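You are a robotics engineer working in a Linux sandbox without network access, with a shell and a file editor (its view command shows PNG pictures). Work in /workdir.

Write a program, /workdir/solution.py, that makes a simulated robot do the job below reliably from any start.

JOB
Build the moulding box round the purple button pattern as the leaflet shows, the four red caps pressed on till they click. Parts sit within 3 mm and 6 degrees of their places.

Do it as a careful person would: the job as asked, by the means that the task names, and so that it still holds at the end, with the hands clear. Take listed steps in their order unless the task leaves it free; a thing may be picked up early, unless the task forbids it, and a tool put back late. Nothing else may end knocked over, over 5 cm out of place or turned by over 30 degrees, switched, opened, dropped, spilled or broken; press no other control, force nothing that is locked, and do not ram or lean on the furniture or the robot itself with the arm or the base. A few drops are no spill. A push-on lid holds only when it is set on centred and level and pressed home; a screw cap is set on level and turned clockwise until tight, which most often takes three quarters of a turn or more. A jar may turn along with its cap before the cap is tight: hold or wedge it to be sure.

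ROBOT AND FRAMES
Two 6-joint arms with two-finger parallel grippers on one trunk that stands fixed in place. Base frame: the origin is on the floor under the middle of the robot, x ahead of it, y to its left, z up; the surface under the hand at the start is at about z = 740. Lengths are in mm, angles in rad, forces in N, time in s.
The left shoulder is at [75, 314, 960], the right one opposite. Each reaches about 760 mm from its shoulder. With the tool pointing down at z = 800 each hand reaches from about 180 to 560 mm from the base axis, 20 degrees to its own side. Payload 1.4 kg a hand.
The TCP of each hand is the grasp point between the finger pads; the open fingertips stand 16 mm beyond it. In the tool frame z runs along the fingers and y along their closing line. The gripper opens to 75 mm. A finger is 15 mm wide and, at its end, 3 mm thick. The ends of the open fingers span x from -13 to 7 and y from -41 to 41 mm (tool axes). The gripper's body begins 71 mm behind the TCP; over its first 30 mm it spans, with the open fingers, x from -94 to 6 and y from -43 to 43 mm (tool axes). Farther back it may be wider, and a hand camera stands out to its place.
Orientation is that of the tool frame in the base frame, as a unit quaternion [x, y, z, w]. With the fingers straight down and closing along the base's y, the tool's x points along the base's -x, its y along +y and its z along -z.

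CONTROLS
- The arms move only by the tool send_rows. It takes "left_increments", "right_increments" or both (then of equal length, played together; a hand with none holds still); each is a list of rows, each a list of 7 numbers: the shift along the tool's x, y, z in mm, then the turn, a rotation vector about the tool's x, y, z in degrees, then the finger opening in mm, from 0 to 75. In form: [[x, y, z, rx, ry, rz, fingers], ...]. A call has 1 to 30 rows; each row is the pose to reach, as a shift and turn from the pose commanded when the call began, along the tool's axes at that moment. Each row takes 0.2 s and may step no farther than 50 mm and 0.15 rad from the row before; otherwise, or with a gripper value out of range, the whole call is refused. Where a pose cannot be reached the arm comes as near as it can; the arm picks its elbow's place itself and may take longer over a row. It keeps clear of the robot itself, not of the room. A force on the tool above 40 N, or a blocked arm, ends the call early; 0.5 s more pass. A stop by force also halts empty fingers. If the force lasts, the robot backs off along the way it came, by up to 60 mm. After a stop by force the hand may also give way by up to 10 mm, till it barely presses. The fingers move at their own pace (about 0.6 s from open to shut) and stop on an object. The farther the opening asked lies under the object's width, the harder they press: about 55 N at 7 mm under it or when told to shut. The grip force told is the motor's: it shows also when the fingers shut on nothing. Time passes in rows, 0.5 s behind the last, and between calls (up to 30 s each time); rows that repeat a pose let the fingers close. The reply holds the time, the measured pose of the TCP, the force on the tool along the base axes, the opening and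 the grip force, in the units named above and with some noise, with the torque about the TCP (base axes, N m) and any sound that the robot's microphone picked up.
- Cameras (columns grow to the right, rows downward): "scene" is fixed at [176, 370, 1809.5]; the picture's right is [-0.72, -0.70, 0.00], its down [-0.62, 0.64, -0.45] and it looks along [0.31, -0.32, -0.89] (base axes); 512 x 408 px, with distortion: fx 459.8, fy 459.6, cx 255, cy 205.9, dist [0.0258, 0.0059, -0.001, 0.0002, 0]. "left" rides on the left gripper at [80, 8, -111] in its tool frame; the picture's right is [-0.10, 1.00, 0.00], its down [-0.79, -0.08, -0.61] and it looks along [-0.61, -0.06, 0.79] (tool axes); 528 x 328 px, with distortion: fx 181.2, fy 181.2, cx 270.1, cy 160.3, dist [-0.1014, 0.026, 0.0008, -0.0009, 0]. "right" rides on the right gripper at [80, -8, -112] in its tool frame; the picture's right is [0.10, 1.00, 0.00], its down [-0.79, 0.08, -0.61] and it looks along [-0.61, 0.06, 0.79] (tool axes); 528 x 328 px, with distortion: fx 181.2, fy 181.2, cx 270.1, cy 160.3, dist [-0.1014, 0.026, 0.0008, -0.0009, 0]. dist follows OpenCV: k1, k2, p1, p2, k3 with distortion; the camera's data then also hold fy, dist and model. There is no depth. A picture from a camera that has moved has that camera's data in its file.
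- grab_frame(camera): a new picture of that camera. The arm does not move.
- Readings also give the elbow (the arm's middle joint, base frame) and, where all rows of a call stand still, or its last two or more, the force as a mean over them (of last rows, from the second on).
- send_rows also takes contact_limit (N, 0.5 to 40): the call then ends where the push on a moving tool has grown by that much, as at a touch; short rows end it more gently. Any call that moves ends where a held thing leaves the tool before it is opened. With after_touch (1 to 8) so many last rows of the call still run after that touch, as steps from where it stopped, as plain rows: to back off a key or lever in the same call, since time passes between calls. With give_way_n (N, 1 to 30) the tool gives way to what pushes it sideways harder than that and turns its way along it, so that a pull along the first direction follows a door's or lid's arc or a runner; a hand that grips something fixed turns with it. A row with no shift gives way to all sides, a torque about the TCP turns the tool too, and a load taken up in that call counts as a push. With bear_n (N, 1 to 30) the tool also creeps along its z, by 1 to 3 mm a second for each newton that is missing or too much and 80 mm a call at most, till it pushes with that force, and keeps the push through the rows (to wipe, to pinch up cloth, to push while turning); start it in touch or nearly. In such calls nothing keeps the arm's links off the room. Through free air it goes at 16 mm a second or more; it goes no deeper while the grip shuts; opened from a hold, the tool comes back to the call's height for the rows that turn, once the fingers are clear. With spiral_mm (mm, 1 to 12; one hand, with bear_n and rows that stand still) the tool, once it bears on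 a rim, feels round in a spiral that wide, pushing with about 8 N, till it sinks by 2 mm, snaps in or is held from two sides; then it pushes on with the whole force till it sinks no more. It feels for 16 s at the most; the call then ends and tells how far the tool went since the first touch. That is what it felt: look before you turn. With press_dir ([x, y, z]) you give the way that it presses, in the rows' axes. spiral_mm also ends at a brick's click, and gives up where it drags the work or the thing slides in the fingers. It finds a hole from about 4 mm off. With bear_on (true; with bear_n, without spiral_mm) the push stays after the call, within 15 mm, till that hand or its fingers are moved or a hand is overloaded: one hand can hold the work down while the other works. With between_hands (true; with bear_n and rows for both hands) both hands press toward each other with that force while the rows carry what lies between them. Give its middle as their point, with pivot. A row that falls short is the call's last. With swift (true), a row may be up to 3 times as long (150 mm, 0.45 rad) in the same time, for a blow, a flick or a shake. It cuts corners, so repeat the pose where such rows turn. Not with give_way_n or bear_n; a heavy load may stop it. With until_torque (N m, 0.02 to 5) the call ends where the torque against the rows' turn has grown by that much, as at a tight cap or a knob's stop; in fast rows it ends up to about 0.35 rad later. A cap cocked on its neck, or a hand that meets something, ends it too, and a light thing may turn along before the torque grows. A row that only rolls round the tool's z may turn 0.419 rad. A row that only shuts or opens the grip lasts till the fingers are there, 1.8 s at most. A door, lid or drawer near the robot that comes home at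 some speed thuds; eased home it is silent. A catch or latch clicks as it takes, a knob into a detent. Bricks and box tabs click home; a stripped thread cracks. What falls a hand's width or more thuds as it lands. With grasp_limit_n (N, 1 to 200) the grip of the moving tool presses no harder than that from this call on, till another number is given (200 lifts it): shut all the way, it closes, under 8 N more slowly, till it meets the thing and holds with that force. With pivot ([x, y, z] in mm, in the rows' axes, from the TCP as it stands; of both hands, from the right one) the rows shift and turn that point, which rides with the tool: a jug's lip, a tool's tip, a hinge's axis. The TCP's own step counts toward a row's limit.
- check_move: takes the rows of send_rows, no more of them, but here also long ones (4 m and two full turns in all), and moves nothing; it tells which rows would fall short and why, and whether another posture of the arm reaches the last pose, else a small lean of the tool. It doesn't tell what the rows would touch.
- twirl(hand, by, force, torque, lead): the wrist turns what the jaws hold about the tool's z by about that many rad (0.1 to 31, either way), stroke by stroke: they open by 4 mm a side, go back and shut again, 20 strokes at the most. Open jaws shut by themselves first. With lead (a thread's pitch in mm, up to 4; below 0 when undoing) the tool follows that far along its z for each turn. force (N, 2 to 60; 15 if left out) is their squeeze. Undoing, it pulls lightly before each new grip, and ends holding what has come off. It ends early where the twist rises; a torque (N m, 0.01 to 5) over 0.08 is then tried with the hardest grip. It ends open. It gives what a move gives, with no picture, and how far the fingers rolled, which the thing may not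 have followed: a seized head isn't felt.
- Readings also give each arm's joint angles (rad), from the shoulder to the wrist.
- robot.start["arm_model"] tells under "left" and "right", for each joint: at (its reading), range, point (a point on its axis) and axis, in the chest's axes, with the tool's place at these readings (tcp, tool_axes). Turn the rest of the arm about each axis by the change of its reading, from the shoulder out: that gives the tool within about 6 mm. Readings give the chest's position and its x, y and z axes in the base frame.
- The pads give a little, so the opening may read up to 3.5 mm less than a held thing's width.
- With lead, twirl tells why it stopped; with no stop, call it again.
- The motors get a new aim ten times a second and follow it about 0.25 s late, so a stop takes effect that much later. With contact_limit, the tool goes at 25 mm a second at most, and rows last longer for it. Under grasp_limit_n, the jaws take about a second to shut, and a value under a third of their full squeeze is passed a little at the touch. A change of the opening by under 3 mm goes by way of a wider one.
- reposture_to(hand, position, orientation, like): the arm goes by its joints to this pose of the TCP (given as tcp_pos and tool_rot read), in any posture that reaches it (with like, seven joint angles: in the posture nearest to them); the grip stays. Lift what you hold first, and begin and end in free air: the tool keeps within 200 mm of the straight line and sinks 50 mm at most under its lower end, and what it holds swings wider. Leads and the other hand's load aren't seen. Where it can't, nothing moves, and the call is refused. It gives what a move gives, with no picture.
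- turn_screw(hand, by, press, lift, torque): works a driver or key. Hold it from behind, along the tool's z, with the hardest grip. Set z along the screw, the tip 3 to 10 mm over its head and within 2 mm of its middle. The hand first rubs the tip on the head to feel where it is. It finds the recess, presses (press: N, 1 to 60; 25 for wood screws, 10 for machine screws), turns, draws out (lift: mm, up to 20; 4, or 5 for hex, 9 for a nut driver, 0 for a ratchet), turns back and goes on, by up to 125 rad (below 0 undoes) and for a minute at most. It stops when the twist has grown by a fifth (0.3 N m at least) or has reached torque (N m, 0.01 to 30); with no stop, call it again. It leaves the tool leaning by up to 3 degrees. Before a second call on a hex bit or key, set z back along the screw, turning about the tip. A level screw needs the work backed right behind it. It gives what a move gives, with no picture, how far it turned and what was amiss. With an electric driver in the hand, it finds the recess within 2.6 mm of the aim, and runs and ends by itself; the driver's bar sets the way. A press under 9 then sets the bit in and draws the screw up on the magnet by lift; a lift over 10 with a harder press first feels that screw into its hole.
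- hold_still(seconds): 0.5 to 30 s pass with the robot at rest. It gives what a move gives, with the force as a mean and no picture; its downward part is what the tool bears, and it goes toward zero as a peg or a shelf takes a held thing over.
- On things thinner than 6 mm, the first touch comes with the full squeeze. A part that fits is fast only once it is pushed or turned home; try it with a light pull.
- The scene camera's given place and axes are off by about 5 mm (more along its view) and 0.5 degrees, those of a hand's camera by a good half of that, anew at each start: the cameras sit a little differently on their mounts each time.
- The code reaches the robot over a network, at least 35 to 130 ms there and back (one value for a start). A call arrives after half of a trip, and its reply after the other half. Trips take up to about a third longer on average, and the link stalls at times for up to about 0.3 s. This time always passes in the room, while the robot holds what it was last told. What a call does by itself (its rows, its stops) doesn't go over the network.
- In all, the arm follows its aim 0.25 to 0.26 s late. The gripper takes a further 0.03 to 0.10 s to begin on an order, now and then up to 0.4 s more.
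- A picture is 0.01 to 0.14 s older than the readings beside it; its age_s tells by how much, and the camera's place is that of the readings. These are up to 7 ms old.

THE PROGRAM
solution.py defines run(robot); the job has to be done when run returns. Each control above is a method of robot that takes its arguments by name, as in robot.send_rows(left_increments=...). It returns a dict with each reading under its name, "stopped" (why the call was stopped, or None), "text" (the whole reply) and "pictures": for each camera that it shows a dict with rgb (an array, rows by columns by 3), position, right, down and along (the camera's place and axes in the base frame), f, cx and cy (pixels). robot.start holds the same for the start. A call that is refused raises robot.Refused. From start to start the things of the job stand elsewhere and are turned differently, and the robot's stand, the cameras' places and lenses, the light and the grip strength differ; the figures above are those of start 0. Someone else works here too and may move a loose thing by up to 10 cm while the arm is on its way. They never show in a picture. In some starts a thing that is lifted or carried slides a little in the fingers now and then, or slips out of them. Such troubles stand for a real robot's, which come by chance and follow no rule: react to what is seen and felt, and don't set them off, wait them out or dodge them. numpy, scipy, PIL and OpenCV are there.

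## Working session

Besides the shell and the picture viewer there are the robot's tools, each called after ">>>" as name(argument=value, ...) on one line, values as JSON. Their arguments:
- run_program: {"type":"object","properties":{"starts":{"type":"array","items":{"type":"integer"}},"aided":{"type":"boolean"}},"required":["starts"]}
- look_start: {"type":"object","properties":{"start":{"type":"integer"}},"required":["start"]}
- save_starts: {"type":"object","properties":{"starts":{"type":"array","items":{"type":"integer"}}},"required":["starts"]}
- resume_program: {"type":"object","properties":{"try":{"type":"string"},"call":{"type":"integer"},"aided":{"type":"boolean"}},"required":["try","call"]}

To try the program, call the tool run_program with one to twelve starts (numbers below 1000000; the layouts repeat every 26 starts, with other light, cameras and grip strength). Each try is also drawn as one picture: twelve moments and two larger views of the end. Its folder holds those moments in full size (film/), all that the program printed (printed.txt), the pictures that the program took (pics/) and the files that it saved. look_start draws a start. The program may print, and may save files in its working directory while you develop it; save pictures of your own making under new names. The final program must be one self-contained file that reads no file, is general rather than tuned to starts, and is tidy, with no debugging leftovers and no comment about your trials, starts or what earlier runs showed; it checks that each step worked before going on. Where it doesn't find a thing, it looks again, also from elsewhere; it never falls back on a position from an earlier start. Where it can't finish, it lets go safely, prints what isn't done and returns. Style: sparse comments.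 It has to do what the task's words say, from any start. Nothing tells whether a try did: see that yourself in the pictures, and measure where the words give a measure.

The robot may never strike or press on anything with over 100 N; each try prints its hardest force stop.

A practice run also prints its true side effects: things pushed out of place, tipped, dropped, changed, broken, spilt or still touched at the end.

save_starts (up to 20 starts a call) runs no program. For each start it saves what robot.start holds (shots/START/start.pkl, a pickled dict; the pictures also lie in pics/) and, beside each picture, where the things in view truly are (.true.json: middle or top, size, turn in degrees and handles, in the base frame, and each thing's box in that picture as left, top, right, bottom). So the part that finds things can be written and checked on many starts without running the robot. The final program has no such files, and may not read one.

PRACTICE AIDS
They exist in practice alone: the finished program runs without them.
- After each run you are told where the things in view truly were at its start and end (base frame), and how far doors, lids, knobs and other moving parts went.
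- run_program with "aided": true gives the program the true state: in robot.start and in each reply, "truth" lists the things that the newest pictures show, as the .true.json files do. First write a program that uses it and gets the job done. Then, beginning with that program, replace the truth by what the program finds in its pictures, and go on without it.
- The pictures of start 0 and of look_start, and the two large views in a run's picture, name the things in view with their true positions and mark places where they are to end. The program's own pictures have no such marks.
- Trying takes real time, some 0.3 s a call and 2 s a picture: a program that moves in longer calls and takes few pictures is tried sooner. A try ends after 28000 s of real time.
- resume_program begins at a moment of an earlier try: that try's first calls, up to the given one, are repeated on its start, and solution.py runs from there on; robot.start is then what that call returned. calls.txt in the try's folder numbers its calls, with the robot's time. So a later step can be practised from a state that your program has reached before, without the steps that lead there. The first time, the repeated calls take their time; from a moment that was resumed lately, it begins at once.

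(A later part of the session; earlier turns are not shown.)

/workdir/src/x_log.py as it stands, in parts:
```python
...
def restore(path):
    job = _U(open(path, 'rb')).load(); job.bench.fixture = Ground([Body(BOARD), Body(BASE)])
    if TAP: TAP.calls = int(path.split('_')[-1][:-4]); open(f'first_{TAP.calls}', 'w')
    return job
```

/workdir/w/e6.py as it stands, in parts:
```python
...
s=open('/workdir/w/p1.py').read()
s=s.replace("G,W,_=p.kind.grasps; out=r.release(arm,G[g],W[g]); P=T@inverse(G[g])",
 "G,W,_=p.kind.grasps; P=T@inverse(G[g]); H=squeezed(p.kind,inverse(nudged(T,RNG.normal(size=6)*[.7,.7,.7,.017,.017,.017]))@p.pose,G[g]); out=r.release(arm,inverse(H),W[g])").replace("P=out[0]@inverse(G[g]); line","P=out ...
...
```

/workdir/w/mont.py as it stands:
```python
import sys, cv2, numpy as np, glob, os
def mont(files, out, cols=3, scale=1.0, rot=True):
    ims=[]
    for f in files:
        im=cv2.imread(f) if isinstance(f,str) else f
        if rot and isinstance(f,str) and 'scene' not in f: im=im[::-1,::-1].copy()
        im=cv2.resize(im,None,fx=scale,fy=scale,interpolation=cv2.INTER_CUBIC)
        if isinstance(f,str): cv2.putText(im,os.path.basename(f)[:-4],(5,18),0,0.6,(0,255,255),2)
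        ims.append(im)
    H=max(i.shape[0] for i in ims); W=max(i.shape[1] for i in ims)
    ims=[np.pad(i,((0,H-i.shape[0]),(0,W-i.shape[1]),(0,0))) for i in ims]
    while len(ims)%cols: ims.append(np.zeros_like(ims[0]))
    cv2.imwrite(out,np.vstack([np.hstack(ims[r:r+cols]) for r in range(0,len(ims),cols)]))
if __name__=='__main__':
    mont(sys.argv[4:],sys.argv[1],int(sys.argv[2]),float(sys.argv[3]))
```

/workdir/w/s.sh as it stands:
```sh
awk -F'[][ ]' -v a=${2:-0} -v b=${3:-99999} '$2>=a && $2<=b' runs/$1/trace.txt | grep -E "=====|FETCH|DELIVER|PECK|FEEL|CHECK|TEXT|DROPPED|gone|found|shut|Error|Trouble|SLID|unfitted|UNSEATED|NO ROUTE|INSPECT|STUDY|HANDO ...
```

```bash
cd /workdir; sh w/s.sh 023_start96 | grep -vE "PECK|FEEL|INSPECT" | cut -c1-150
```

```text
[25 52s] found pattern [-161.35  225.22    8.01] 0.00
[25 52s] found cone [-102.7   314.96   10.01] 0.00
[25 52s] found cone [-110.44    6.7    10.01] 0.00
[25 52s] found cap [-205.46 -175.48    3.6 ] 24.27
[25 52s] found cap [ -77.12 -142.04    7.01] 0.00
[25 52s] found cap [ -63.72 -308.56    7.01] 0.00
[25 52s] found cap [  87.43 -247.95    7.01] 0.00
[25 52s] found pin [-122.57 -240.64   52.01] 0.00
[25 52s] ===== pattern
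[26 52s] found bridge [  90.46 -396.23    8.15] 3.85
[26 52s] FETCH pattern right 17.04 [-162.78  225.13    8.1 ] lean 35.84 opening 72 rise 24.73
[36 90s] shut 0.71 53.20 54
[39 92s] DELIVER False [ -50. -235.    0.] tilt 0.00 lean 35.65 depth 0
[51 112s] FETCH pattern right 10.83 [ -50.15 -234.58    8.04] lean 23.93 opening 72 rise 22.16
[63 137s] shut 0.28 53.00 54
[66 139s] DELIVER True [ 0.   0.  20.9] tilt 12.00 lean 26.33 depth 4.56
[183 274s] CHECK pattern 0.99 1.00 90 [0.48 0.63 0.71] [ 0.42 -0.22  0.63 -0.7  -0.13 -0.02] [2.11 1.99 1.98]
[183 274s] ===== cone
[183 274s] FETCH cone right 6.05 [-110.86    7.06    9.96] lean 36.00 opening 34 rise 25.35
[193 298s] shut 0.31 14.50 16
[196 301s] DELIVER True [ 0.   54.   20.69] tilt 5.00 lean 41.25 depth 6.80
[212 323s] CHECK cone 1.00 1.00 47 [0.41 0.13 0.18] [ 0.09 -0.4   0.13  0.18  0.04 -0.16] [2.12 2.   1.96]
[212 323s] ===== cone
[212 323s] FETCH cone left 10.55 [-103.07  314.9    10.06] lean 0.03 opening 34 rise 27.21
[223 353s] shut 0.44 14.80 16
[226 355s] DELIVER False [-170.  125.    0.] tilt 0.00 lean 0.36 depth 0
[238 379s] FETCH cone right 4.06 [-168.42  125.27   10.  ] lean 36.01 opening 34 rise 29.53
[249 410s] shut 0.62 14.90 16
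[252 413s] DELIVER True [  0. -54.  20.] tilt 0.00 lean 35.79 depth 6.80
[324 509s] CHECK cone 1.00 1.00 42 [0.54 0.04 0.22] [-0.23  0.49  0.04 -0.    0.22  0.03] [2.12 2.   2.  ]
[324 509s] ===== notched wall
[324 509s] FETCH notched wall left 20.83 [ 29.96 244.96  23.07] lean 41.65 opening 64.50 rise 20
[338 544s] shut 0.74 45.50 46.50
[341 548s] DELIVER False [ 30. 170.   0.] tilt 0.00 lean 41.73 depth 11.80
[345 553s]   unfitted 0.16 326
[363 574s] FETCH notched wall right 9.91 [ 30.45 171.8   23.13] lean 53.89 opening 64.50 rise 27.41
[379 611s]   unfitted 0.00 662
[383 617s]   unfitted 0.15 753
[388 624s]   unfitted 0.16 870
[388 624s] shut 3.55 64.50 46.50
[391 630s] STUDY notched wall [ 29.93 176.46  22.87]
[398 656s] FETCH notched wall right 15.41 [ 29.93 176.45  22.9 ] lean 54.00 opening 64.50 rise 27.60
[404 682s]   unfitted 0.24 792
[420 705s]   unfitted 0.52 850
[427 714s]   unfitted 0.08 893
[427 714s] shut inf 64.50 46.50
[430 719s] STUDY notched wall [ 29.83 182.84  22.96]
[437 747s] FETCH notched wall right 20.15 [ 29.62 182.75  22.95] lean 59.91 opening 64.50 rise 43.48
[452 786s] shut 0.53 45.70 46.50
[455 789s] DELIVER True [52. -0. 36.] tilt 0.00 lean 59.88 depth 32.00
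[478 816s] CHECK notched wall 0.91 0.87 164 [ 0.77 -0.7   3.77] [ 0.77 -0.02 -0.7  -1.52 -2.31 -2.56] [1.9  1.72 1.7 ]
[480 822s] CHECK notched wall 0.90 0.85 248 [ 0.59 -0.15  0.51] [ 0.32  0.49 -0.15  0.07 -0.5   0.11] [1.88 1.79 1.79]
[480 822s] ===== notched wall
[480 822s] FETCH notched wall left 5.78 [ 88.43 244.88  21.97] lean 49.80 opening 64.50 rise 20
[492 847s] shut 1.25 45.50 46.50
[495 849s] DELIVER True [-52.   0.  36.] tilt 0.00 lean 48.63 depth 32.00
[516 876s] CHECK notched wall 0.99 0.96 215 [ 0.84 -0.34  0.54] [ 0.51 -0.67 -0.34 -0.02  0.51 -0.18] [2.07 1.96 1.95]
[516 876s] ===== short wall
[516 876s] FETCH short wall right 8.25 [-89.91 245.05  23.75] lean 49.44 opening 24.00 rise 30.25
[530 909s] shut 1.20 4.90 6.00
[533 912s] DELIVER True [  0. -68.  36.] tilt 0.00 lean 48.97 depth 32.00
[558 944s] CHECK short wall 0.79 0.85 38 [ 0.43 -0.04  1.33] [ 0.02  0.43 -0.04  0.93  0.88  0.33] [1.76 1.63 1.14]
[558 944s] ===== short wall
[558 944s] FETCH short wall left 6.76 [-29.89 244.99  23.69] lean 48.59 opening 24.00 rise 29.15
[571 971s] shut 0.77 5.10 6.00
[574 974s] DELIVER True [ 0. 68. 36.] tilt 0.00 lean 49.10 depth 32.00
[598 1008s] CHECK short wall 0.83 0.97 30 [ 0.36 -0.01  0.87] [ 0.01 -0.36 -0.01 -0.05  0.54 -0.68] [1.92 1.66 1.53]
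[598 1008s] ===== cap
[598 1008s] FETCH cap right 5.12 [ -64.05 -307.89    6.99] lean 48.00 opening 46 rise 23.85
[612 1044s] shut 1.23 26.50 28
[615 1047s] DELIVER True [52.   68.   69.21] tilt 5.00 lean 53.44 depth 6.79
[624 1064s] TEXT heard: snap | stopped in row 5 (right hand): the arm was blocked; the commanded pose is now the measured one
[630 1070s] CHECK cap 1.00 0.89 57 [ 0.14 -0.18  1.31] [ 0.14 -0.   -0.18 -0.26  1.28 -0.08] [2.01 1.91 1.8 ]
[630 1070s] ===== cap
[630 1070s] FETCH cap right 3.00 [ -77.95 -142.1     6.94] lean 41.96 opening 46 rise 23.91
[638 1090s] shut 0.89 26.70 28
[641 1092s] DELIVER True [ 52. -68.  68.] tilt 0.00 lean 41.98 depth 6.80
[655 1114s] TEXT heard: snap
[660 1119s] CHECK cap 0.97 0.98 86 [ 0.5  -0.04  0.29] [ 0.48  0.14 -0.04 -0.08  0.28  0.59] [2.06 1.95 1.94]
[660 1119s] ===== cap
[660 1119s] FETCH cap right 2.93 [  86.65 -248.11    7.  ] lean 41.98 opening 46 rise 23.90
[668 1134s] shut 0.87 26.70 28
[671 1136s] DELIVER True [-52.  68.  68.] tilt 0.00 lean 42.11 depth 6.80
[684 1156s] TEXT heard: snap
[689 1161s] CHECK cap 0.97 0.99 87 [0.19 0.21 0.25] [ 0.19 -0.03  0.21 -0.2   0.15  0.31] [2.07 1.95 1.95]
[689 1161s] ===== cap
[689 1161s] FETCH cap right 1.47 [-205.6  -175.18    3.96] lean 10.93 opening 46 rise 31.00
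[696 1176s] shut 1.01 26.30 28
[699 1178s] DELIVER True [-52. -68.  68.] tilt 0.00 lean 20.22 depth 6.80
[714 1199s] TEXT heard: snap
[719 1204s] CHECK cap 1.00 1.00 65 [0.26 0.12 3.17] [-0.23 -0.11  0.12 -2.91  1.24 -0.04] [2.12 2.   2.  ]
[719 1204s] ===== bridge
[719 1204s] STUDY bridge [  90.46 -396.23    8.15]
[724 1219s] FETCH bridge right 7.69 [  88.29 -391.44    8.38] lean 46.34 opening 48 rise 40.68
[735 1241s] shut 0.67 32.30 30
[738 1245s] STUDY bridge [  89.89 -392.01    7.54]
[742 1257s] FETCH bridge right 9.19 [  90.32 -391.      8.17] lean 43.50 opening 75 rise 29.26
[752 1276s] shut 0.64 29.20 30
[755 1279s] DELIVER True [ 0.   0.  56.1] tilt 0.00 lean 48.59 depth 6.80
[886 1438s] CHECK bridge 0.98 1.00 297 [ 0.99 -0.03  0.46] [ 0.84 -0.53 -0.03 -0.36  0.06  0.29] [2.1  1.98 1.99]
[886 1438s] ===== pin
[886 1438s] FETCH pin right 1.61 [-122.7  -239.84   51.93] lean 35.89 opening 44 rise 27.97
[908 1466s] shut 1.15 24.20 26
[911 1469s] DELIVER True [-0.  -0.  31.3] tilt 0.00 lean 35.40 depth 45.00
[932 1495s] CHECK pin 0.90 0.89 87 [0.13 0.58 1.17] [-0.08 -0.1   0.58  0.5   1.05  0.02] [1.9  1.78 1.87]
```

```bash
cd /workdir; sh w/s.sh 023_start88 | grep -vE "PECK|FEEL|INSPECT|CHECK|heard: snap" | cut -c1-130
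```

```text
[26 54s] found cone [-116.03  -45.78   10.01] 0.00
[26 54s] found cap [ -48.63 -234.18    7.01] 0.00
[26 54s] found cap [-207.07  -60.98    3.61] 24.35
[26 54s] found cap [ -16.61 -135.47    7.01] 0.00
[26 54s] found pin [-152.45 -174.17   52.01] 0.00
[26 54s] found pattern [-179.54  155.51    8.01] 0.00
[26 54s] found cone [-191.2    78.     10.01] 0.00
[26 54s] found cap [-208.89   31.44    2.9 ] 19.84
[26 54s] found bridge [ 114.38 -343.76   12.01] 0.00
[26 54s] ===== pattern
[26 54s] FETCH pattern left 0.81 [-179.12  155.37    8.01] lean 5.98 opening 72 rise 21.01
[29 72s] FETCH pattern left 0.53 [-178.85  155.18    7.78] lean 0.25 opening 72 rise 20.62
[40 85s] shut 0.36 53.10 54
[43 88s] DELIVER True [ 0.   0.  15.3] tilt 0.00 lean 0.33 depth 4.70
[74 124s] ===== cone
[74 124s] FETCH cone left 0.41 [-191.02   77.28   10.03] lean 0.02 opening 34 rise 27.20
[89 150s] shut 0.82 15.00 16
[92 152s] DELIVER True [ 0. 54. 20.] tilt 0.00 lean 0.80 depth 6.80
[109 175s] DELIVER False [-170.  320.    0.] tilt 0.00 lean 0.78 depth 0
[113 191s]   unfitted 0.00 0
[115 193s]   unfitted 0.00 0
[120 199s] FETCH cone left 0.70 [-172.04  320.33   10.01] lean 11.99 opening 34 rise 28.31
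[128 219s] shut 0.66 14.50 16
[131 222s] DELIVER True [ 0. 54. 20.] tilt 0.00 lean 11.64 depth 6.80
[152 247s] ===== cone
[152 247s] FETCH cone left 1.33 [-115.91  -45.66    9.92] lean 23.99 opening 34 rise 28.98
[161 271s] shut 0.14 14.80 16
[164 273s] DELIVER True [ -0. -54.  20.] tilt 0.00 lean 24.37 depth 6.80
[184 297s] ===== notched wall
[184 297s] FETCH notched wall left 2.62 [ 29.96 244.93  23.11] lean 23.98 opening 24.00 rise 33.85
[197 318s] shut 0.83 5.40 6.00
[200 321s] DELIVER True [52.  -0.  36.1] tilt 2.00 lean 26.11 depth 31.99
[212 345s] DELIVER False [ 30. 245.   0.] tilt 0.00 lean 26.38 depth 11.80
[217 361s]   unfitted 0.00 0
[225 371s]   unfitted 0.00 0
[228 374s]   unfitted 0.00 0
[232 381s]   unfitted 0.00 0
[235 384s]   unfitted 0.00 0
[239 390s] FETCH notched wall left 3.44 [ 29.94 246.77  22.97] lean 23.12 opening 64.50 rise 20
[247 406s] shut 0.79 45.60 46.50
[250 409s] DELIVER True [52.  0. 36.] tilt 0.00 lean 24.78 depth 32.00
[285 448s] ===== notched wall
[285 448s] FETCH notched wall left 2.30 [ 89.95 244.78  22.94] lean 8.74 opening 24.00 rise 41.06
[289 460s] shut inf 23.80 6.00
[292 464s] STUDY notched wall [ 90.56 245.    23.07]
[296 478s] FETCH notched wall left 2.57 [ 89.97 244.87  23.16] lean 14.70 opening 24.00 rise 42.18
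[310 503s] shut 0.70 5.30 6.00
[313 505s] DELIVER True [-52.   0.  20.] tilt 0.00 lean 10.16 depth 48.00
[340 543s] ===== short wall
[340 543s] FETCH short wall left 0.42 [-29.93 244.91  23.77] lean 17.97 opening 24.00 rise 33.28
[349 566s] shut 0.81 5.00 6.00
[352 568s] DELIVER True [  0. -68.  20.] tilt 0.00 lean 18.11 depth 48.00
[369 591s] DELIVER False [-30. 245.   0.] tilt 0.00 lean 17.97 depth 11.80
[374 602s]   unfitted 0.00 0
[377 604s]   unfitted 0.00 0
[380 607s]   unfitted 0.00 0
[383 611s]   unfitted 0.00 0
[386 614s]   unfitted 0.00 0
[390 618s] FETCH short wall left 1.36 [-90.08 244.9   23.95] lean 29.98 opening 24.00 rise 27.00
[399 632s] shut 0.78 5.20 6.00
[402 635s] DELIVER True [  0. -68.  28.] tilt 0.00 lean 29.17 depth 40.00
[428 666s] ===== short wall
[428 666s] FETCH short wall left 0.09 [-29.62 246.41  23.66] lean 6.07 opening 24.00 rise 32.68
[439 685s] shut 0.32 5.00 6.00
[442 688s] DELIVER True [ 0. 68. 20.] tilt 0.00 lean 6.12 depth 48.00
[472 727s] ===== cap
[472 727s] FETCH cap left 1.14 [-206.9   -60.97    3.93] lean 11.52 opening 46 rise 33.27
[483 755s] shut 1.13 26.40 28
[486 758s] DELIVER True [52. 68. 68.] tilt 0.00 lean 19.98 depth 6.80
[510 789s] ===== cap
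[510 789s] FETCH cap left 1.94 [ -49.   -233.82    7.06] lean 30.03 opening 46 rise 23.72
[520 810s] shut 0.66 26.70 28
[523 812s] DELIVER True [ 52. -68.  68.] tilt 0.00 lean 30.48 depth 6.80
[547 841s] ===== cap
[547 841s] FETCH cap left 0.89 [-208.72   31.71    3.37] lean 14.85 opening 46 rise 34.34
[569 877s] shut 0.92 26.30 28
[572 880s] DELIVER True [-52.  68.  68.] tilt 0.00 lean 13.79 depth 6.80
[590 905s] ===== cap
[590 905s] FETCH cap left 1.15 [ -16.99 -135.94    7.05] lean 18.00 opening 46 rise 24.67
[603 927s] shut 0.40 26.40 28
[606 930s] DELIVER True [-52. -68.  68.] tilt 0.00 lean 18.30 depth 6.80
[629 956s] ===== bridge
[629 956s] FETCH bridge right 4.08 [ 114.83 -341.94   12.04] lean 47.78 opening 48 rise 29.08
[643 984s] shut 0.65 29.50 30
[646 987s] DELIVER True [ 0.   0.  56.1] tilt 0.00 lean 47.69 depth 6.80
[666 1017s] SLID [-0.83 -0.07 -1.5   0.03  4.05  0.36]
[685 1040s] ===== pin
[685 1040s] FETCH pin left 0.04 [-153.04 -175.17   51.97] lean 5.92 opening 44 rise 26.43
[713 1091s] shut 4.81 44.50 26
[716 1095s] STUDY pin [-153.06 -175.01   52.  ]
[723 1118s] FETCH pin left 0.04 [-152.9  -174.62   52.07] lean 5.97 opening 44 rise 26.40
[755 1169s] shut 2.18 23.60 26
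[758 1171s] DELIVER True [ 0.   0.  31.3] tilt 0.00 lean 6.77 depth 45.00
[765 1183s] DELIVER False [-125. -190.    0.] tilt 0.00 lean 7.06 depth 0
[808 1238s] FETCH pin left 0.04 [-123.4  -193.41   51.99] lean 5.90 opening 44 rise 26.46
[822 1266s] shut 0.71 24.40 26
[825 1268s] DELIVER True [-0.  -0.  31.3] tilt 0.00 lean 4.86 depth 45.00
[848 1296s] DELIVER False [-125. -205.    0.] tilt 0.00 lean 5.11 depth 0
[859 1311s] FETCH pin left 0.37 [-126.09 -204.28   52.  ] lean 17.95 opening 44 rise 27.41
[873 1338s] shut 0.78 24.40 26
[876 1341s] DELIVER True [-0.  -0.  31.3] tilt 0.00 lean 17.97 depth 45.00
```

```bash
cd /workdir; sh w/s.sh 023_start78 25 300 | grep -vE "found" | cut -c1-130
```

```text
[27 55s] ===== pattern
[27 55s] FETCH pattern left 2.11 [-145.68  251.77    8.02] lean 30.10 opening 72 rise 22.43
[30 76s] FETCH pattern left 9.54 [-145.58  251.95    7.78] lean 6.18 opening 61 rise 21.12
[37 90s] shut 0.84 53.30 54
[40 93s] DELIVER True [ 0.   0.  15.3] tilt 0.00 lean 7.05 depth 4.70
[45 105s] SLID [-0.2  -3.88  2.32  2.99  0.53  0.52]
[68 128s] PECK 0 0 0 read [ 0.84 -0.81  3.72]
[71 131s] FEEL [-0.72 -1.55  0.98 -0.88  0.31 -0.11] read [-0.45 -0.7   1.58]
[87 147s] PECK 0 0.80 0 read [ 1.79 -1.18  3.77]
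[90 150s] FEEL [ 1.65 -0.94  4.48  0.33  0.19 -0.08] read [ 1.59 -1.33  4.29]
[91 152s] DELIVER False [-145.64  252.     -0.33] tilt 0.28 lean 8.87 depth 0
[104 172s] FETCH pattern left 9.55 [-145.43  249.62    7.91] lean 7.85 opening 64 rise 23.98
[114 184s] shut 0.42 53.60 54
[117 186s] DELIVER True [ 0.   0.  15.3] tilt 0.00 lean 6.27 depth 4.70
[137 212s] PECK 0 0 0 read [-0.86  0.3  -2.78]
[140 215s] FEEL [-0.91 -0.63 -2.75 -0.39  0.02  0.24] read [-0.66 -0.69 -2.23]
[143 218s] SLID [-0.3  -3.47  1.64  1.19  0.38  0.58]
[152 227s] SLID [-0.51 -2.65  2.15  4.89 -0.55  1.47]
[156 232s] SLID [ 0.19  4.73 -3.41 -6.71 -0.83 -0.15]
[161 239s] PECK 0 0.80 0 read [0.51 1.87 2.11]
[164 242s] FEEL [-1.38  2.3   2.53 -0.92 -1.35 -0.67] read [-1.17  2.25  2.89]
[178 256s] SLID [-0.12 -3.    1.24  3.8  -0.56 -0.27]
[183 262s] PECK 0 -0.80 0 read [ 0.59 -0.8   4.59]
[186 265s] FEEL [-1.59 -0.71  5.06  0.28  0.5  -0.46] read [-1.07 -1.04  5.65]
[187 268s] DELIVER False [-146.98  250.01   -0.35] tilt 0.20 lean 9.02 depth 0
[196 284s] FETCH pattern left 8.48 [-147.81  250.41    7.92] lean 6.48 opening 72 rise 22.60
[204 294s] shut 0.48 53.20 54
[207 296s] DELIVER True [ 0.   0.  15.3] tilt 0.00 lean 7.03 depth 4.70
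[228 323s] PECK 0 0 0 read [-1.01  0.58 -3.98]
[231 326s] FEEL [-0.36 -0.84 -2.32 -0.42  0.42 -0.36] read [-0.46 -0.31 -2.72]
[234 330s] SLID [-0.25 -3.8   2.62  2.91 -0.19  0.51]
[242 339s] PECK 0 0.80 0 read [ 2.88 -0.52  5.65]
[245 342s] SLID [-0.01  3.45 -2.07 -4.14 -0.32  0.17]
[245 342s] FEEL [ 0.41  2.17  3.05 -3.66  0.26 -0.29] read [0.9  2.69 3.37]
[265 363s] PECK 0 -0.80 0 read [-0.88 -0.6   0.48]
[268 366s] FEEL [-0.49 -0.74 -2.78 -0.99  0.18 -0.05] read [-0.54 -0.87 -2.1 ]
[285 382s] PECK 0 0 0.90 read [-0.82 -0.28 -0.1 ]
[288 385s] FEEL [-0.89 -0.94 -3.49 -0.15  0.61  0.6 ] read [-0.53 -0.13 -3.79]
[292 390s] CHECK pattern 1.00 1.00 105 [1.05 0.95 0.9 ] [-0.44 -0.95  0.95 -0.72  0.52  0.12] [2.12 2.   2.  ]
[292 390s] ===== cone
[292 390s] FETCH cone left 0.67 [-192.84  105.14    9.95] lean 5.98 opening 34 rise 27.79
[300 414s] shut 0.88 14.70 16
```

```bash
cd /workdir; cat > w/r.sh <<'E'
awk -F'[][ ]' -v a=${2:-0} -v b=${3:-99999} '$2>=a && $2<=b' runs/$1/trace.txt | grep -vE "${4:-xxxx}" | cut -c1-${5:-130}
E
sh w/r.sh 023_start88 92 109 "look|gauge"; echo; sh w/r.sh 023_start88 758 765 "look|gauge"; ls runs/023*/log.pkl
```

```text
[92 152s] DELIVER True [ 0. 54. 20.] tilt 0.00 lean 0.80 depth 6.80
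[97 162s] ALIGN [ 3.83  1.63  0.21  0.11 -0.53  0.22]
[97 162s] settle [ 3.83  1.63  0.21  0.11 -0.53  0.22]
[98 163s] kick [  0.     0.     0.   -12.16  12.15   3.5 ] [  1.12  -2.17   1.35 -21.07  12.04   4.94]
[98 163s] settle [-1.88  0.59  0.74 -0.36  0.79 -0.03]
[99 164s] kick [0.   0.   0.   7.77 1.4  0.44] [ 2.51 -0.56  3.59  1.05  2.39  0.44]
[99 164s] settle [-0.79  0.5   1.65 -0.51  0.69  0.01]
[100 165s] kick [0.   0.   0.   3.78 1.89 1.64] [-0.04 -0.18  0.55  0.7  -0.54 -0.07]
[100 165s] settle [-0.51  0.5   1.76 -0.5   0.64  0.01]
[101 166s] kick [0.   0.   0.   2.76 2.18 1.86] [-0.47  1.1   5.38  0.    0.41  2.19]
[101 166s] settle [ 0.68  0.15  3.17 -0.54  0.51 -0.12]
[102 168s] kick [  0.     0.   -11.85   9.02   1.38  -0.26] [-0.8  -0.71 -0.36  3.66 -0.28 -0.28]
[102 168s] settle [ 1.21 -0.08  2.99 -0.55  0.37 -0.13]
[103 168s] kick [ 0.    0.    0.   -4.07  0.62  3.26] [ 0.43 -0.08  4.3  -7.77  0.69  4.44]
[103 168s] settle [ 0.52  0.03  4.03 -0.54  0.62 -0.37]
[104 170s] kick [  0.     0.   -14.79  12.27   0.59  -0.95] [ 0.19  0.22  1.23  6.28 -0.37 -2.93]
[104 170s] settle [ 2.13 -0.16  4.35 -0.58  0.33 -0.21]
[105 171s] kick [  0.     0.   -16.43   7.76   1.04  -0.21] [ 1.05 -0.37  0.08 -0.    1.52  0.29]
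[105 171s] settle [ 2.13 -0.19  4.39 -0.65  0.35 -0.2 ]
[106 171s] ALIGN [ 1.87 -1.47  4.91 -0.8   0.43 -0.28]
[106 171s] settle [ 1.87 -1.47  4.91 -0.79  0.43 -0.28]
[107 172s] kick [  0.     0.   -17.47   8.43  -6.05  -0.35] [ 0.65 -0.11 -3.31  4.93 -6.29  0.11]
[107 172s] settle [ 2.22 -0.72  3.7  -0.62  0.21 -0.27]
[108 173s] kick [  0.     0.   -13.77   4.36  -1.8    0.24] [-1.16  0.38 -0.54  2.81 -3.93 -0.31]
[108 173s] settle [ 2.9  -0.27  3.4  -0.42  0.02 -0.28]
[109 175s] kick [  0.     0.   -13.25   1.8    1.16   0.58] [ 0.45 -0.06  0.02  0.71  1.99  0.2 ]
[109 175s] settle [ 3.05 -0.44  3.44 -0.49 -0.01 -0.28]
[109 175s] DELIVER False [-170.  320.    0.] tilt 0.00 lean 0.78 depth 0

[758 1171s] DELIVER True [ 0.   0.  31.3] tilt 0.00 lean 6.77 depth 45.00
[762 1179s] ALIGN [ 4.42 -0.93 -7.44 -0.91 -1.86  0.16]
[762 1179s] settle [ 4.42 -0.93 -7.44 -0.91 -1.85  0.16]
[763 1180s] settle [ 4.71 -0.92 -7.32 -0.92 -1.87  0.14]
[764 1182s] settle [ 4.8  -0.91 -7.3  -1.02 -1.85  0.2 ]
[765 1183s] settle [ 4.59 -1.25 -7.46 -1.15 -1.79  0.22]
[765 1183s] DELIVER False [-125. -190.    0.] tilt 0.00 lean 7.06 depth 0ls: cannot access 'runs/023*/log.pkl': No such file or directory
```

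```bash
cd /workdir; cat > w/l1.py <<'E'
exec(open('/workdir/w/dev.py').read())
for d in sorted(glob.glob(f'runs/{sys.argv[1]}*')):
    f=sorted(glob.glob(d+'/state_*'),key=lambda s:int(s.split('_')[-1][:-4]))
    for g in (f[0],f[-1]):
        job=restore(g)
        for a in job.arms: print(g[5:],a.side[0],np.round(a.lags*1000).astype(int).tolist(),np.round(a.kicks*1000).astype(int).tolist())
E
python3 w/l1.py 023; sh w/r.sh 023_start88 685 713 "look|gauge|locate"
```

```text
023_start102/state_0_25.pkl l [[-8, -9, -19, -19, -17, -15], [7, 13, 12, 21, 17, 16]] [[-3, -5, -1, -15, -10, -6], [3, 5, 1, 15, 10, 6]]
023_start102/state_0_25.pkl r [[-7, -9, -19, -19, -17, -15], [8, 14, 13, 21, 17, 17]] [[-3, -5, -1, -15, -10, -6], [3, 5, 1, 15, 10, 6]]
023_start102/state_12_576.pkl l [[-4, 0, -37, -15, -17, -11], [7, 23, -3, 26, 18, 15]] [[-3, -5, -2, -14, -7, -13], [5, 5, -2, 12, 12, 7]]
023_start102/state_12_576.pkl r [[-6, -9, -23, -10, -16, -14], [10, 7, 11, 24, 18, 18]] [[-3, -3, -4, -10, -6, -4], [13, 5, 7, 23, 15, 21]]
023_start78/state_0_27.pkl l [[-4, -9, -17, -23, -17, -14], [7, 14, 12, 21, 17, 15]] [[-3, -5, -1, -15, -10, -6], [3, 5, 1, 15, 10, 6]]
023_start78/state_0_27.pkl r [[-4, -8, -19, -19, -17, -14], [8, 14, 11, 21, 17, 15]] [[-3, -5, -1, -15, -10, -6], [3, 5, 1, 15, 10, 6]]
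023_start78/state_12_680.pkl l [[-5, -1, -40, -12, -11, -12], [3, 14, 7, 32, 19, 11]] [[-9, -7, -6, -6, -10, -7], [3, 5, 2, 21, 10, 7]]
023_start78/state_12_680.pkl r [[-5, -9, -18, -26, -17, -14], [7, 11, 13, 19, 17, 13]] [[-3, -5, -1, -19, -9, -6], [3, 5, 1, 15, 11, 6]]
023_start81/state_0_25.pkl l [[-6, -10, -19, -22, -17, -17], [8, 14, 15, 21, 17, 15]] [[-3, -5, -1, -15, -10, -6], [3, 5, 1, 15, 10, 6]]
023_start81/state_0_25.pkl r [[-5, -9, -19, -20, -17, -15], [7, 14, 13, 21, 15, 15]] [[-3, -5, -1, -15, -10, -6], [3, 5, 1, 15, 10, 6]]
023_start81/state_12_464.pkl l [[-5, -3, -32, -22, -18, -14], [6, 15, 11, 32, 16, 16]] [[-3, -5, -1, -23, -7, -11], [3, 5, 8, 7, 10, 6]]
023_start81/state_12_464.pkl r [[-2, 0, -33, -12, -14, -11], [7, 19, 3, 26, 16, 16]] [[-3, -6, -5, -4, -8, -6], [5, 5, -2, 20, 10, 10]]
023_start83/state_0_25.pkl l [[-6, -8, -19, -21, -17, -15], [7, 14, 13, 21, 17, 15]] [[-3, -5, -1, -15, -10, -6], [3, 5, 1, 15, 10, 6]]
023_start83/state_0_25.pkl r [[-8, -9, -19, -20, -17, -12], [7, 13, 13, 21, 17, 14]] [[-3, -5, -1, -15, -10, -6], [3, 5, 1, 15, 10, 6]]
023_start83/state_12_478.pkl l [[-6, -5, -26, -23, -19, -13], [7, 12, 16, 29, 20, 13]] [[-3, -5, -1, -18, -13, 0], [3, 5, 5, 13, 13, 3]]
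023_start83/state_12_478.pkl r [[-8, -2, -32, -22, -17, -13], [6, 18, 7, 27, 17, 13]] [[-3, -5, 0, -15, -11, -12], [3, 5, 0, 6, 9, 5]]
023_start84/state_0_26.pkl l [[-6, -9, -20, -21, -17, -16], [7, 13, 13, 23, 17, 15]] [[-3, -5, -1, -15, -10, -6], [3, 5, 1, 15, 10, 6]]
023_start84/state_0_26.pkl r [[-4, -9, -20, -21, -17, -12], [7, 13, 13, 21, 17, 14]] [[-3, -5, -1, -15, -10, -6], [3, 5, 1, 15, 10, 6]]
023_start84/state_12_704.pkl l [[-7, -7, -20, -33, -17, -16], [5, 13, 20, 24, 18, 15]] [[-3, -5, 4, -11, -10, -11], [3, 5, -6, 11, 8, 10]]
023_start84/state_12_704.pkl r [[-5, -3, -21, -24, -17, -12], [5, 16, 8, 25, 16, 12]] [[-3, -5, -1, -24, -8, -10], [3, 5, 1, 14, 11, 4]]
023_start88/state_0_26.pkl l [[-6, -9, -18, -21, -17, -14], [7, 12, 13, 21, 17, 13]] [[-3, -5, -1, -15, -10, -6], [3, 5, 1, 15, 10, 6]]
023_start88/state_0_26.pkl r [[-7, -9, -21, -21, -17, -15], [7, 14, 13, 21, 17, 15]] [[-3, -5, -1, -15, -10, -6], [3, 5, 1, 15, 10, 6]]
023_start88/state_12_685.pkl l [[-3, -3, -63, 14, -17, -11], [12, 11, -22, 70, 22, 19]] [[-2, -11, -11, -12, -13, -2], [7, 3, 3, 28, 12, 9]]
023_start88/state_12_685.pkl r [[-7, -8, -27, -23, -14, -15], [8, 15, 11, 24, 19, 15]] [[-3, -5, -1, -16, -7, -4], [4, 4, 1, 15, 19, 10]]
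023_start91/state_0_25.pkl l [[-7, -9, -22, -21, -17, -15], [7, 14, 13, 21, 17, 16]] [[-3, -5, -1, -15, -10, -6], [3, 5, 1, 15, 10, 6]]
023_start91/state_0_25.pkl r [[-6, -7, -19, -21, -17, -18], [7, 14, 11, 21, 15, 14]] [[-3, -5, -1, -15, -10, -6], [3, 5, 1, 15, 10, 6]]
023_start91/state_12_469.pkl l [[-9, -7, -23, -26, -17, -15], [7, 11, 17, 26, 21, 15]] [[-3, -5, -1, -13, -13, -7], [3, 5, 9, 13, 11, 7]]
023_start91/state_12_469.pkl r [[-4, -1, -29, -11, -19, -14], [6, 19, -2, 30, 22, 16]] [[-3, -5, -13, -17, -10, -5], [3, 5, 3, 16, 14, 13]]
023_start94/state_0_25.pkl l [[-5, -7, -19, -21, -17, -15], [7, 14, 13, 20, 17, 15]] [[-3, -5, -1, -15, -10, -6], [3, 5, 1, 15, 10, 6]]
023_start94/state_0_25.pkl r [[-6, -9, -19, -21, -17, -15], [6, 12, 13, 21, 17, 16]] [[-3, -5, -1, -15, -10, -6], [3, 5, 1, 15, 10, 6]]
023_start94/state_12_548.pkl l [[-3, -3, -28, -23, -17, -15], [5, 19, 6, 29, 17, 16]] [[-3, -5, 2, -12, -8, -7], [4, 3, 0, 10, 8, 5]]
023_start94/state_12_548.pkl r [[-6, -6, -18, -29, -17, -15], [6, 10, 17, 17, 22, 15]] [[-3, -6, -1, -17, -10, -6], [3, 5, 0, 6, 16, 12]]
023_start96/state_0_25.pkl l [[-9, -9, -19, -21, -17, -15], [7, 13, 14, 21, 17, 14]] [[-3, -5, -1, -15, -10, -6], [3, 5, 1, 15, 10, 6]]
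023_start96/state_0_25.pkl r [[-6, -9, -22, -21, -17, -15], [7, 14, 13, 21, 17, 16]] [[-3, -5, -1, -15, -10, -6], [3, 5, 1, 15, 10, 6]]
023_start96/state_12_886.pkl l [[-9, -3, -25, -24, -17, -14], [7, 14, 12, 26, 17, 14]] [[-3, -5, -1, -16, -9, -4], [3, 5, 1, 11, 11, 8]]
023_start96/state_12_886.pkl r [[-9, -20, -25, -22, -18, -14], [6, 10, 21, 23, 18, 12]] [[-3, -11, 1, -32, -6, -6], [6, -1, 7, 7, 23, 7]]
[685 1040s] CHECK bridge 0.97 0.99 260 [1.85 0.14 0.49] [ 1.81  0.38  0.14 -0.32  0.28  0.26] [2.08 1.96 1.96]
[685 1040s] ===== pin
[685 1040s] FETCH pin left 0.04 [-153.04 -175.17   51.97] lean 5.92 opening 44 rise 26.43
[691 1063s] settle [ -2.83   0.64 -11.61   0.16   0.28  -0.18]
[692 1065s] settle [ -1.9    0.89 -11.57   0.19   0.12  -0.14]
[693 1066s] settle [ -1.39   1.41 -11.6    0.28  -0.02  -0.05]
[694 1068s] settle [ -1.63   1.57 -10.44   0.03  -0.22  -0.07]
[695 1069s] settle [-1.12  0.5  -7.77 -0.02 -0.18 -0.1 ]
[696 1071s] settle [-1.04  0.58 -7.77 -0.02 -0.19 -0.09]
[697 1072s] settle [-1.03  0.66 -7.82 -0.01 -0.18 -0.08]
[698 1074s] settle [-0.94  0.74 -7.82 -0.   -0.18 -0.07]
[699 1074s] settle [-1.07  0.52 -7.08  0.01 -0.26 -0.06]
[700 1075s] settle [-0.62  0.69 -7.07 -0.   -0.28  0.  ]
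[701 1077s] settle [-0.71  0.87 -7.19  0.01 -0.23 -0.01]
[702 1078s] settle [-0.67  1.23 -7.05  0.07 -0.2   0.03]
[703 1080s] settle [-0.67  1.4  -7.1   0.09 -0.19  0.04]
[704 1081s] settle [-0.66  1.55 -7.17  0.11 -0.18  0.06]
[705 1082s] settle [-0.49  1.62 -7.16  0.1  -0.17  0.07]
[706 1082s] settle [-1.11  1.45 -7.2   0.11 -0.31  0.03]
[707 1084s] settle [-0.82  1.32 -7.1   0.07 -0.34  0.04]
[708 1086s] settle [-0.56  1.55 -7.11  0.07 -0.33  0.08]
[709 1087s] settle [-0.47  1.81 -7.34  0.08 -0.33  0.09]
[710 1088s] settle [-0.47  1.9  -7.36  0.09 -0.32  0.1 ]
[711 1090s] settle [-0.1   1.9  -7.06  0.13 -0.42  0.11]
[712 1091s] settle [-0.12  2.   -7.21  0.13 -0.43  0.1 ]
[713 1091s] shut 4.81 44.50 26
```

```bash
cd /workdir; sh w/r.sh 023_start88 26 92 "look|gauge|locate|found|identify|relief"; head -50 runs/023_start88/calls.txt | tail -26 | cut -c1-200; ls -la runs/*/log.pkl | tail -20
```

```text
[26 54s] ===== pattern
[26 54s] FETCH pattern left 0.81 [-179.12  155.37    8.01] lean 5.98 opening 72 rise 21.01
[29 72s] FETCH pattern left 0.53 [-178.85  155.18    7.78] lean 0.25 opening 72 rise 20.62
[31 76s] settle [-2.45 -1.04  0.28 -0.18  0.38  0.04]
[32 78s] settle [ 1.59 -1.08 -2.48 -0.19 -0.26 -0.05]
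[33 79s] settle [-0.59 -0.45 -2.2   0.01  0.29 -0.02]
[34 80s] kick [  0.     0.    10.46 -15.47  -2.46   0.58] [ -0.33  -0.51  12.52 -13.66  -2.53   0.06]
[34 80s] settle [ 1.34 -0.08 -0.03  0.16  0.36 -0.02]
[35 80s] settle [ 2.08  0.26  0.05  0.29  0.03 -0.02]
[36 82s] kick [ 0.    0.    0.   -7.86  2.05  0.1 ] [ 0.68 -0.15  0.07 -4.98  2.49  0.07]
[36 82s] settle [ 0.87  0.21  0.23  0.27  0.31 -0.02]
[40 85s] shut 0.36 53.10 54
[43 88s] DELIVER True [ 0.   0.  15.3] tilt 0.00 lean 0.33 depth 4.70
[48 98s] ALIGN [ 2.79 -2.57  2.49 -0.12 -0.97 -0.17]
[48 98s] settle [ 2.79 -2.57  2.49 -0.12 -0.96 -0.17]
[49 100s] kick [  0.     0.     0.   -14.02  -8.84  -3.09] [ -2.92  -2.11   0.07 -17.46  -4.45  -5.49]
[49 100s] settle [-1.3  -1.15  1.88  0.19 -0.05  0.04]
[50 100s] kick [ 0.    0.    0.    3.27 -7.73  0.74] [-0.35 -0.07 -0.2   5.22 -4.58  0.92]
[50 100s] settle [-0.58 -0.71  1.7   0.33 -0.24  0.01]
[51 102s] kick [ 0.    0.    0.    1.15 -4.39  0.12] [-0.84 -0.08  0.28  0.25 -3.05 -0.33]
[51 102s] settle [-0.26 -0.18  1.64  0.49 -0.31  0.02]
[52 102s] ALIGN [ 0.34  1.89  1.19 -0.74 -0.79 -0.17]
[52 102s] settle [ 0.34  1.89  1.19 -0.73 -0.78 -0.16]
[53 103s] kick [-6.9   0.    0.   -0.29 -6.86 -9.81] [ -8.81  -0.55   0.5    0.21  -5.03 -11.98]
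[53 103s] settle [ 0.24 -0.22  1.05 -0.47 -0.91  0.12]
[54 103s] ALIGN [-1.21 -3.09  2.42  0.42 -0.57 -0.02]
[54 103s] settle [-1.21 -3.09  2.42  0.41 -0.57 -0.02]
[55 104s] kick [8.67 0.   0.   1.48 4.09 8.17] [ 5.46 -0.34  0.46  0.47  3.29  9.93]
[55 104s] settle [-1.36 -3.12  2.57  0.33 -0.57 -0.46]
[56 106s] kick [8.29 0.   0.   0.76 3.25 0.13] [ 6.38 -0.21 -0.59 -0.61  1.07 -0.7 ]
[56 106s] settle [-0.64 -0.48  2.41  0.31 -0.52 -0.09]
[57 106s] kick [ 0.    0.    0.    1.38 -3.22 -1.72] [-2.76  0.43  0.42  4.48 -2.01 -2.2 ]
[57 106s] settle [ 0.6  -0.79  2.56  0.29 -0.78 -0.02]
[58 108s] kick [ 0.    0.    0.   -3.39 -3.11 -0.46] [-0.17 -0.16  0.09 -4.11 -2.04 -0.13]
[58 108s] settle [ 0.02 -0.45  2.51  0.38 -0.65 -0.02]
[59 108s] kick [ 0.    0.    0.   -0.77 -2.23 -0.37] [ 0.93  0.26 -1.48  0.2  -1.44  0.27]
[59 108s] settle [-0.26 -0.07  2.05  0.45 -0.64 -0.02]
[60 108s] ALIGN [ 0.71  2.15  1.52  0.56 -0.68  0.17]
[60 108s] settle [ 0.71  2.15  1.52  0.55 -0.68  0.17]
[61 110s] kick [ 0.    0.    0.    0.86 11.85  2.84] [-0.99 -0.39  1.2   1.41 10.27  0.63]
[61 110s] settle [ 0.59  0.26  2.22  0.08 -0.59  0.1 ]
[62 111s] kick [ 0.    0.    0.   -1.54  2.05  1.75] [-0.55 -0.66  0.52 -1.28  3.96 -0.31]
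[62 111s] settle [ 0.22 -0.55  2.5  -0.13 -0.48  0.1 ]
[63 112s] kick [ 0.    0.    0.   -1.29 -2.58  1.77] [-0.17  0.83 -1.65 -1.83 -1.57 -0.02]
[63 112s] settle [-0.48 -0.17  1.98 -0.03 -0.39  0.1 ]
[64 113s] kick [ 0.    0.    0.    1.77 -1.67  1.7 ] [-0.33  0.41 -0.03  3.46 -0.11 -0.09]
[64 113s] settle [ 0.06 -0.39  2.01 -0.06 -0.51  0.1 ]
[65 114s] kick [ 0.    0.    0.   -0.54 -2.01  1.61] [-0.45  0.09 -0.01  0.51 -0.24  2.2 ]
[65 114s] settle [ 0.03 -0.49  2.   -0.06 -0.53 -0.04]
[66 115s] kick [ 0.    0.    0.   -0.91 -2.4  -0.71] [-0.39 -0.19  0.04 -2.17 -2.3  -0.2 ]
[66 115s] settle [-0.24 -0.19  1.93  0.05 -0.49 -0.04]
[67 116s] PECK 0 0 0 read [-1.    0.52 -3.29]
[70 120s] FEEL [-0.4   0.15 -4.12 -0.08  0.84 -0.01] read [-0.21  0.22 -3.87]
[74 124s] CHECK pattern 0.99 1.00 129 [0.38 1.   0.42] [-0.34 -0.19  1.    0.09  0.41  0.  ] [2.11 1.99 1.99]
[74 124s] ===== cone
[74 124s] FETCH cone left 0.41 [-191.02   77.28   10.03] lean 0.02 opening 34 rise 27.20
[77 138s] settle [ 2.46 -3.2   2.3  -0.28  0.04  0.06]
[78 140s] kick [  0.     0.     0.   -12.24 -11.88   3.29] [ -2.1   -0.96   1.36 -24.91 -17.92   2.23]
[78 140s] settle [-2.04  1.21  3.17  1.08  1.02 -0.1 ]
[79 141s] settle [ 3.31 -0.09 -0.21  0.28 -0.39 -0.25]
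[80 142s] kick [  0.     0.     0.   -12.51   4.41  -2.53] [ -1.49  -1.08  -0.18 -27.83   4.73  -1.8 ]
[80 142s] settle [-3.6   0.95  0.83  0.5   1.2  -0.18]
[81 143s] kick [ 0.    0.    0.   15.08 -1.25 -1.63] [-1.31 -0.52  0.91  3.56 -3.35 -1.18]
[81 143s] settle [-2.62  0.81  0.84  0.57  0.99 -0.15]
[82 144s] kick [ 0.   0.   0.  11.3 -0.3 -1.2] [ 0.24  0.84 -0.24  1.58  1.61  0.09]
[82 144s] settle [-2.52  0.62  0.8   0.5   0.96 -0.15]
[83 145s] kick [ 0.    0.    0.   10.68 -1.13 -1.14] [-1.5  -0.79  1.34  0.52 -3.08 -1.76]
[83 145s] settle [-1.86  0.49  0.93  0.58  0.84 -0.1 ]
[84 146s] kick [ 0.    0.    0.    8.18 -0.55 -0.38] [ 0.33  0.1  -0.48  1.22  0.1  -0.59]
[84 146s] settle [-1.82  0.49  0.81  0.57  0.81 -0.06]
[85 147s] kick [ 0.    0.    0.    8.01 -0.36  0.08] [ 1.54  0.87 -0.23  0.68 -0.25  0.53]
[85 147s] settle [-1.69  0.72  0.77  0.57  0.78 -0.04]
[89 150s] shut 0.82 15.00 16
[92 152s] DELIVER True [ 0. 54. 20.] tilt 0.00 lean 0.80 depth 6.80
25 53.5 s send_rows
26 53.5 s grab_frame
27 67.6 s reposture_to
28 72.2 s send_rows
29 72.2 s grab_frame
30 75.5 s send_rows
31 75.6 s grab_frame
32 77.6 s send_rows
33 79.0 s send_rows
34 80.1 s send_rows
35 80.2 s grab_frame
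36 81.7 s send_rows
37 81.7 s grab_frame
38 82.8 s send_rows
39 84.3 s send_rows
40 85.1 s send_rows
41 85.1 s grab_frame
42 87.5 s send_rows
43 87.5 s grab_frame
44 94.5 s send_rows
45 96.4 s send_rows
46 96.5 s grab_frame
47 98.4 s send_rows
48 98.4 s grab_frame
49 99.6 s send_rows
50 100.5 s send_rows
-rw-r--r-- 1 agent agent 23984194 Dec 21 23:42 runs/015_start11/log.pkl
-rw-r--r-- 1 agent agent 23134954 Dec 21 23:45 runs/015_start13/log.pkl
-rw-r--r-- 1 agent agent 23090358 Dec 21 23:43 runs/015_start14/log.pkl
-rw-r--r-- 1 agent agent 22615706 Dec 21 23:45 runs/015_start16/log.pkl
-rw-r--r-- 1 agent agent 22598317 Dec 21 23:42 runs/015_start17/log.pkl
-rw-r--r-- 1 agent agent 22568347 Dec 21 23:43 runs/015_start2/log.pkl
-rw-r--r-- 1 agent agent 22598525 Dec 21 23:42 runs/015_start21/log.pkl
-rw-r--r-- 1 agent agent 23113708 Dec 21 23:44 runs/015_start9/log.pkl
-rw-r--r-- 1 agent agent  1780415 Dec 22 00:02 runs/016_start11/log.pkl
-rw-r--r-- 1 agent agent 37222605 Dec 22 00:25 runs/017_start20/log.pkl
-rw-r--r-- 1 agent agent 12548815 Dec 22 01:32 runs/018_start22/log.pkl
-rw-r--r-- 1 agent agent 15022821 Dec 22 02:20 runs/019_start27/log.pkl
-rw-r--r-- 1 agent agent 16081922 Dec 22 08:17 runs/022_start0/log.pkl
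-rw-r--r-- 1 agent agent 30966546 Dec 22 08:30 runs/022_start11/log.pkl
-rw-r--r-- 1 agent agent 37702191 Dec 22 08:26 runs/022_start16/log.pkl
-rw-r--r-- 1 agent agent 21098023 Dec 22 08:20 runs/022_start18/log.pkl
-rw-r--r-- 1 agent agent 16086733 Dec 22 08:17 runs/022_start21/log.pkl
-rw-r--r-- 1 agent agent 18721150 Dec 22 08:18 runs/022_start3/log.pkl
-rw-r--r-- 1 agent agent 16708521 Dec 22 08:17 runs/022_start5/log.pkl
-rw-r--r-- 1 agent agent 16601943 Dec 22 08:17 runs/022_start6/log.pkl
```

```bash
cd /workdir; cat w/f1.py; sed -n '/^class Kinematics/,/^class /p' src/1_geom.py src/2_shapes.py | head -110
```

```text
import pickle,sys,numpy as np
np.set_printoptions(precision=1,suppress=True,linewidth=200)
run=sys.argv[1]; a,b=map(int,sys.argv[2:4])
log,kept=pickle.load(open(f'runs/{run}/log.pkl','rb'))
for i in range(a,b+1):
    n,kw,r=log[i]
    if n=='grab_frame': print(i,n); continue
    s='left' if 'left_increments' in kw or kw.get('hand')=='left' else 'right'
    print(i,n,s,{k:v for k,v in kw.items() if 'incr' not in k and k not in('like','orientation')},'pos',r[s+'_tcp_pos'],'F',r[s+'_contact_force'],'T',r[s+'_ft_torque'],'w',r[s+'_width'],'q',r[s+'_joint angles'],r['stopped'])
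    if s+'_increments' in kw and len(sys.argv)>4: print(np.array(kw[s+'_increments']))
class Kinematics:
    """Closed-form model of one arm: yaw, three pitches, wrist yaw and roll."""

    JOINTS = [0, 1, 3, 4, 5, 6]
    STRAIGHT = np.array([0, math.pi / 2, 0, 0, math.pi / 2, 0])

    def __init__(self, model, chest):
        T, points, axes = np.eye(4), [], []
        for j, q in zip(self.JOINTS, self.STRAIGHT):
            point, axis = np.add(model["point"][j], chest), unit(model["axis"][j])
            points.append(apply(T, point))
            axes.append(T[:3, :3] @ axis)
            R = rotation(axis * (q - model["at"][j]))
            T = T @ frame(point - R @ point, R)
        tcp = apply(T, np.add(model["tcp"], chest))
        self.low, self.high = np.array(model["range"])[self.JOINTS].T
        self.base = np.array([points[0][0], points[0][1], points[1][2]])
        self.offset = points[1][0] - points[0][0]
        self.upper = points[2][0] - points[1][0]
        fore = points[3] - points[2]
        self.fore, self.crook = math.hypot(fore[0], fore[2]), math.atan2(fore[2], fore[0])
        self.link = points[4][0] - points[3][0]
        self.hand = np.array([points[3][2] - tcp[2], 0, tcp[0] - points[4][0]])
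        self.signs = np.sign([axes[0][2], axes[4][2], axes[5][0]])

    def chain(self, q):
        """The tool's pose, and a point on each joint's axis with that axis."""
        yaw = self.signs[0] * q[0]
        out, across = np.array([math.cos(yaw), math.sin(yaw), 0]), np.array([-math.sin(yaw), math.cos(yaw), 0])
        pitch = q[1] - math.pi / 2 + np.array([0, q[2] - self.crook, q[2] + q[3]])
        links = np.cos(pitch)[:, None] * out - np.sin(pitch)[:, None] * Z
        shoulder = self.base + self.offset * out
        elbow, wrist, knuckle = shoulder + np.cumsum(links * [[self.upper], [self.fore], [self.link]], axis=0)
        up = math.sin(pitch[2]) * out + math.cos(pitch[2]) * Z
        side, roll = self.signs[1] * (q[4] - math.pi / 2), self.signs[2] * q[5]
        z = math.cos(side) * links[2] + math.sin(side) * across
        y = math.cos(side) * across - math.sin(side) * links[2]
        R = np.array([math.sin(roll) * y - math.cos(roll) * up, math.cos(roll) * y + math.sin(roll) * up, z]).T
        points = np.array([self.base, shoulder, elbow, wrist, knuckle, knuckle])
        axes = np.array([self.signs[0] * Z, across, across, across, self.signs[1] * up, self.signs[2] * z])
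        return frame(knuckle + R @ self.hand, R), points, axes

    def pose(self, q):
        return self.chain(q)[0]

    def jacobian(self, q):
        T, points, axes = self.chain(q)
        return np.vstack([np.cross(axes, T[:3, 3] - points).T, axes.T])

    def solve(self, T, least_bend=0.0):
        """Joint angles for one pose or a stack of poses; the arm stretches toward one too far."""
        R, x, z = T[..., :3, :3], T[..., :3, 0], T[..., :3, 2]
        knuckle = T[..., :3, 3] - R @ self.hand - self.base
        yaw = np.arctan2(knuckle[..., 1], knuckle[..., 0])
        out = np.stack([np.cos(yaw), np.sin(yaw), 0 * yaw], -1)
        across = np.stack([-np.sin(yaw), np.cos(yaw), 0 * yaw], -1)
        side = np.arcsin(np.clip((z * across).sum(-1), -1, 1))
        pitch = np.arctan2(-z[..., 2], (z * out).sum(-1))
        up = np.sin(pitch)[..., None] * out + np.cos(pitch)[..., None] * Z
        roll = np.arctan2((T[..., :3, 1] * up).sum(-1), -(x * up).sum(-1))
        r = np.hypot(knuckle[..., 0], knuckle[..., 1]) - self.offset - self.link * np.cos(pitch)
        drop = -knuckle[..., 2] - self.link * np.sin(pitch)
        cosine = (r * r + drop * drop - self.upper ** 2 - self.fore ** 2) / (2 * self.upper * self.fore)
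        bend = np.arccos(np.clip(cosine, -1, math.cos(least_bend)))
        upper = np.arctan2(drop, r) - np.arctan2(self.fore * np.sin(bend), self.upper + self.fore * np.cos(bend))
        elbow = bend + self.crook
        return np.stack([self.signs[0] * yaw, upper + math.pi / 2, elbow, pitch - upper - elbow,
                         self.signs[1] * side + math.pi / 2, self.signs[2] * roll], -1)

    def slack(self, q):
        """How far (rad) the posture is from the nearest joint limit or the stretched elbow."""
        room = np.minimum(q - self.low, self.high - q)
        room[..., 2] = np.minimum(room[..., 2], (q[..., 2] - self.crook) / 3)
        return room.min(-1)

    def loads(self, q):
        """Rough torques (N m) of the arm's own weight on its joints."""
        T, points, axes = self.chain(q)
        centres = np.vstack([(points[1:4] + points[2:5]) / 2, points[4] + 60 * T[:3, 2]])
        levers = (np.cross(centres - points[:, None], -Z) * axes[:, None]).sum(-1)
        return (levers * (np.arange(4) >= np.minimum(np.arange(6) - 1, 3)[:, None])) @ [0.012, 0.009, 0.004, 0.008]

    def refine(self, q, T):
        """Joint angles that agree both with rounded readings and with the pose read."""
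        weight = np.array([10.0] * 3 + [1200.0] * 3)
        J = self.jacobian(q) * weight[:, None]
        return q + np.linalg.solve(J.T @ J + np.eye(6) / 0.0006 ** 2, J.T @ (gap(T, self.pose(q)) * weight))

    def joints_of(self, reply, side):
        T = frame(reply[side + "_tcp_pos"], Rotation.from_quat(reply[side + "_tool_rot"]).as_matrix())
        return self.refine(np.array(reply[side + "_joint angles"])[self.JOINTS], T)


# ---------------------------------------------------------------- shapes

COLOURS = {
    "table": (158, 155, 149), "board": (170, 143, 115), "wood": (205, 165, 108), "plate": (235, 224, 206),
    "paper": (240, 229, 210), "post": (102, 101, 99), "steel": (145, 139, 130), "finger": (48, 46, 44),
    "red": (230, 72, 58), "green": (82, 160, 75), "yellow": (240, 200, 55), "blue": (95, 142, 188),
    "purple": (168, 124, 196), "grey": (120, 121, 121), "hole": (25, 25, 25),
}
STUFF = list(COLOURS)
PALETTE = np.array(list(COLOURS.values()), float)


class Solid:
```

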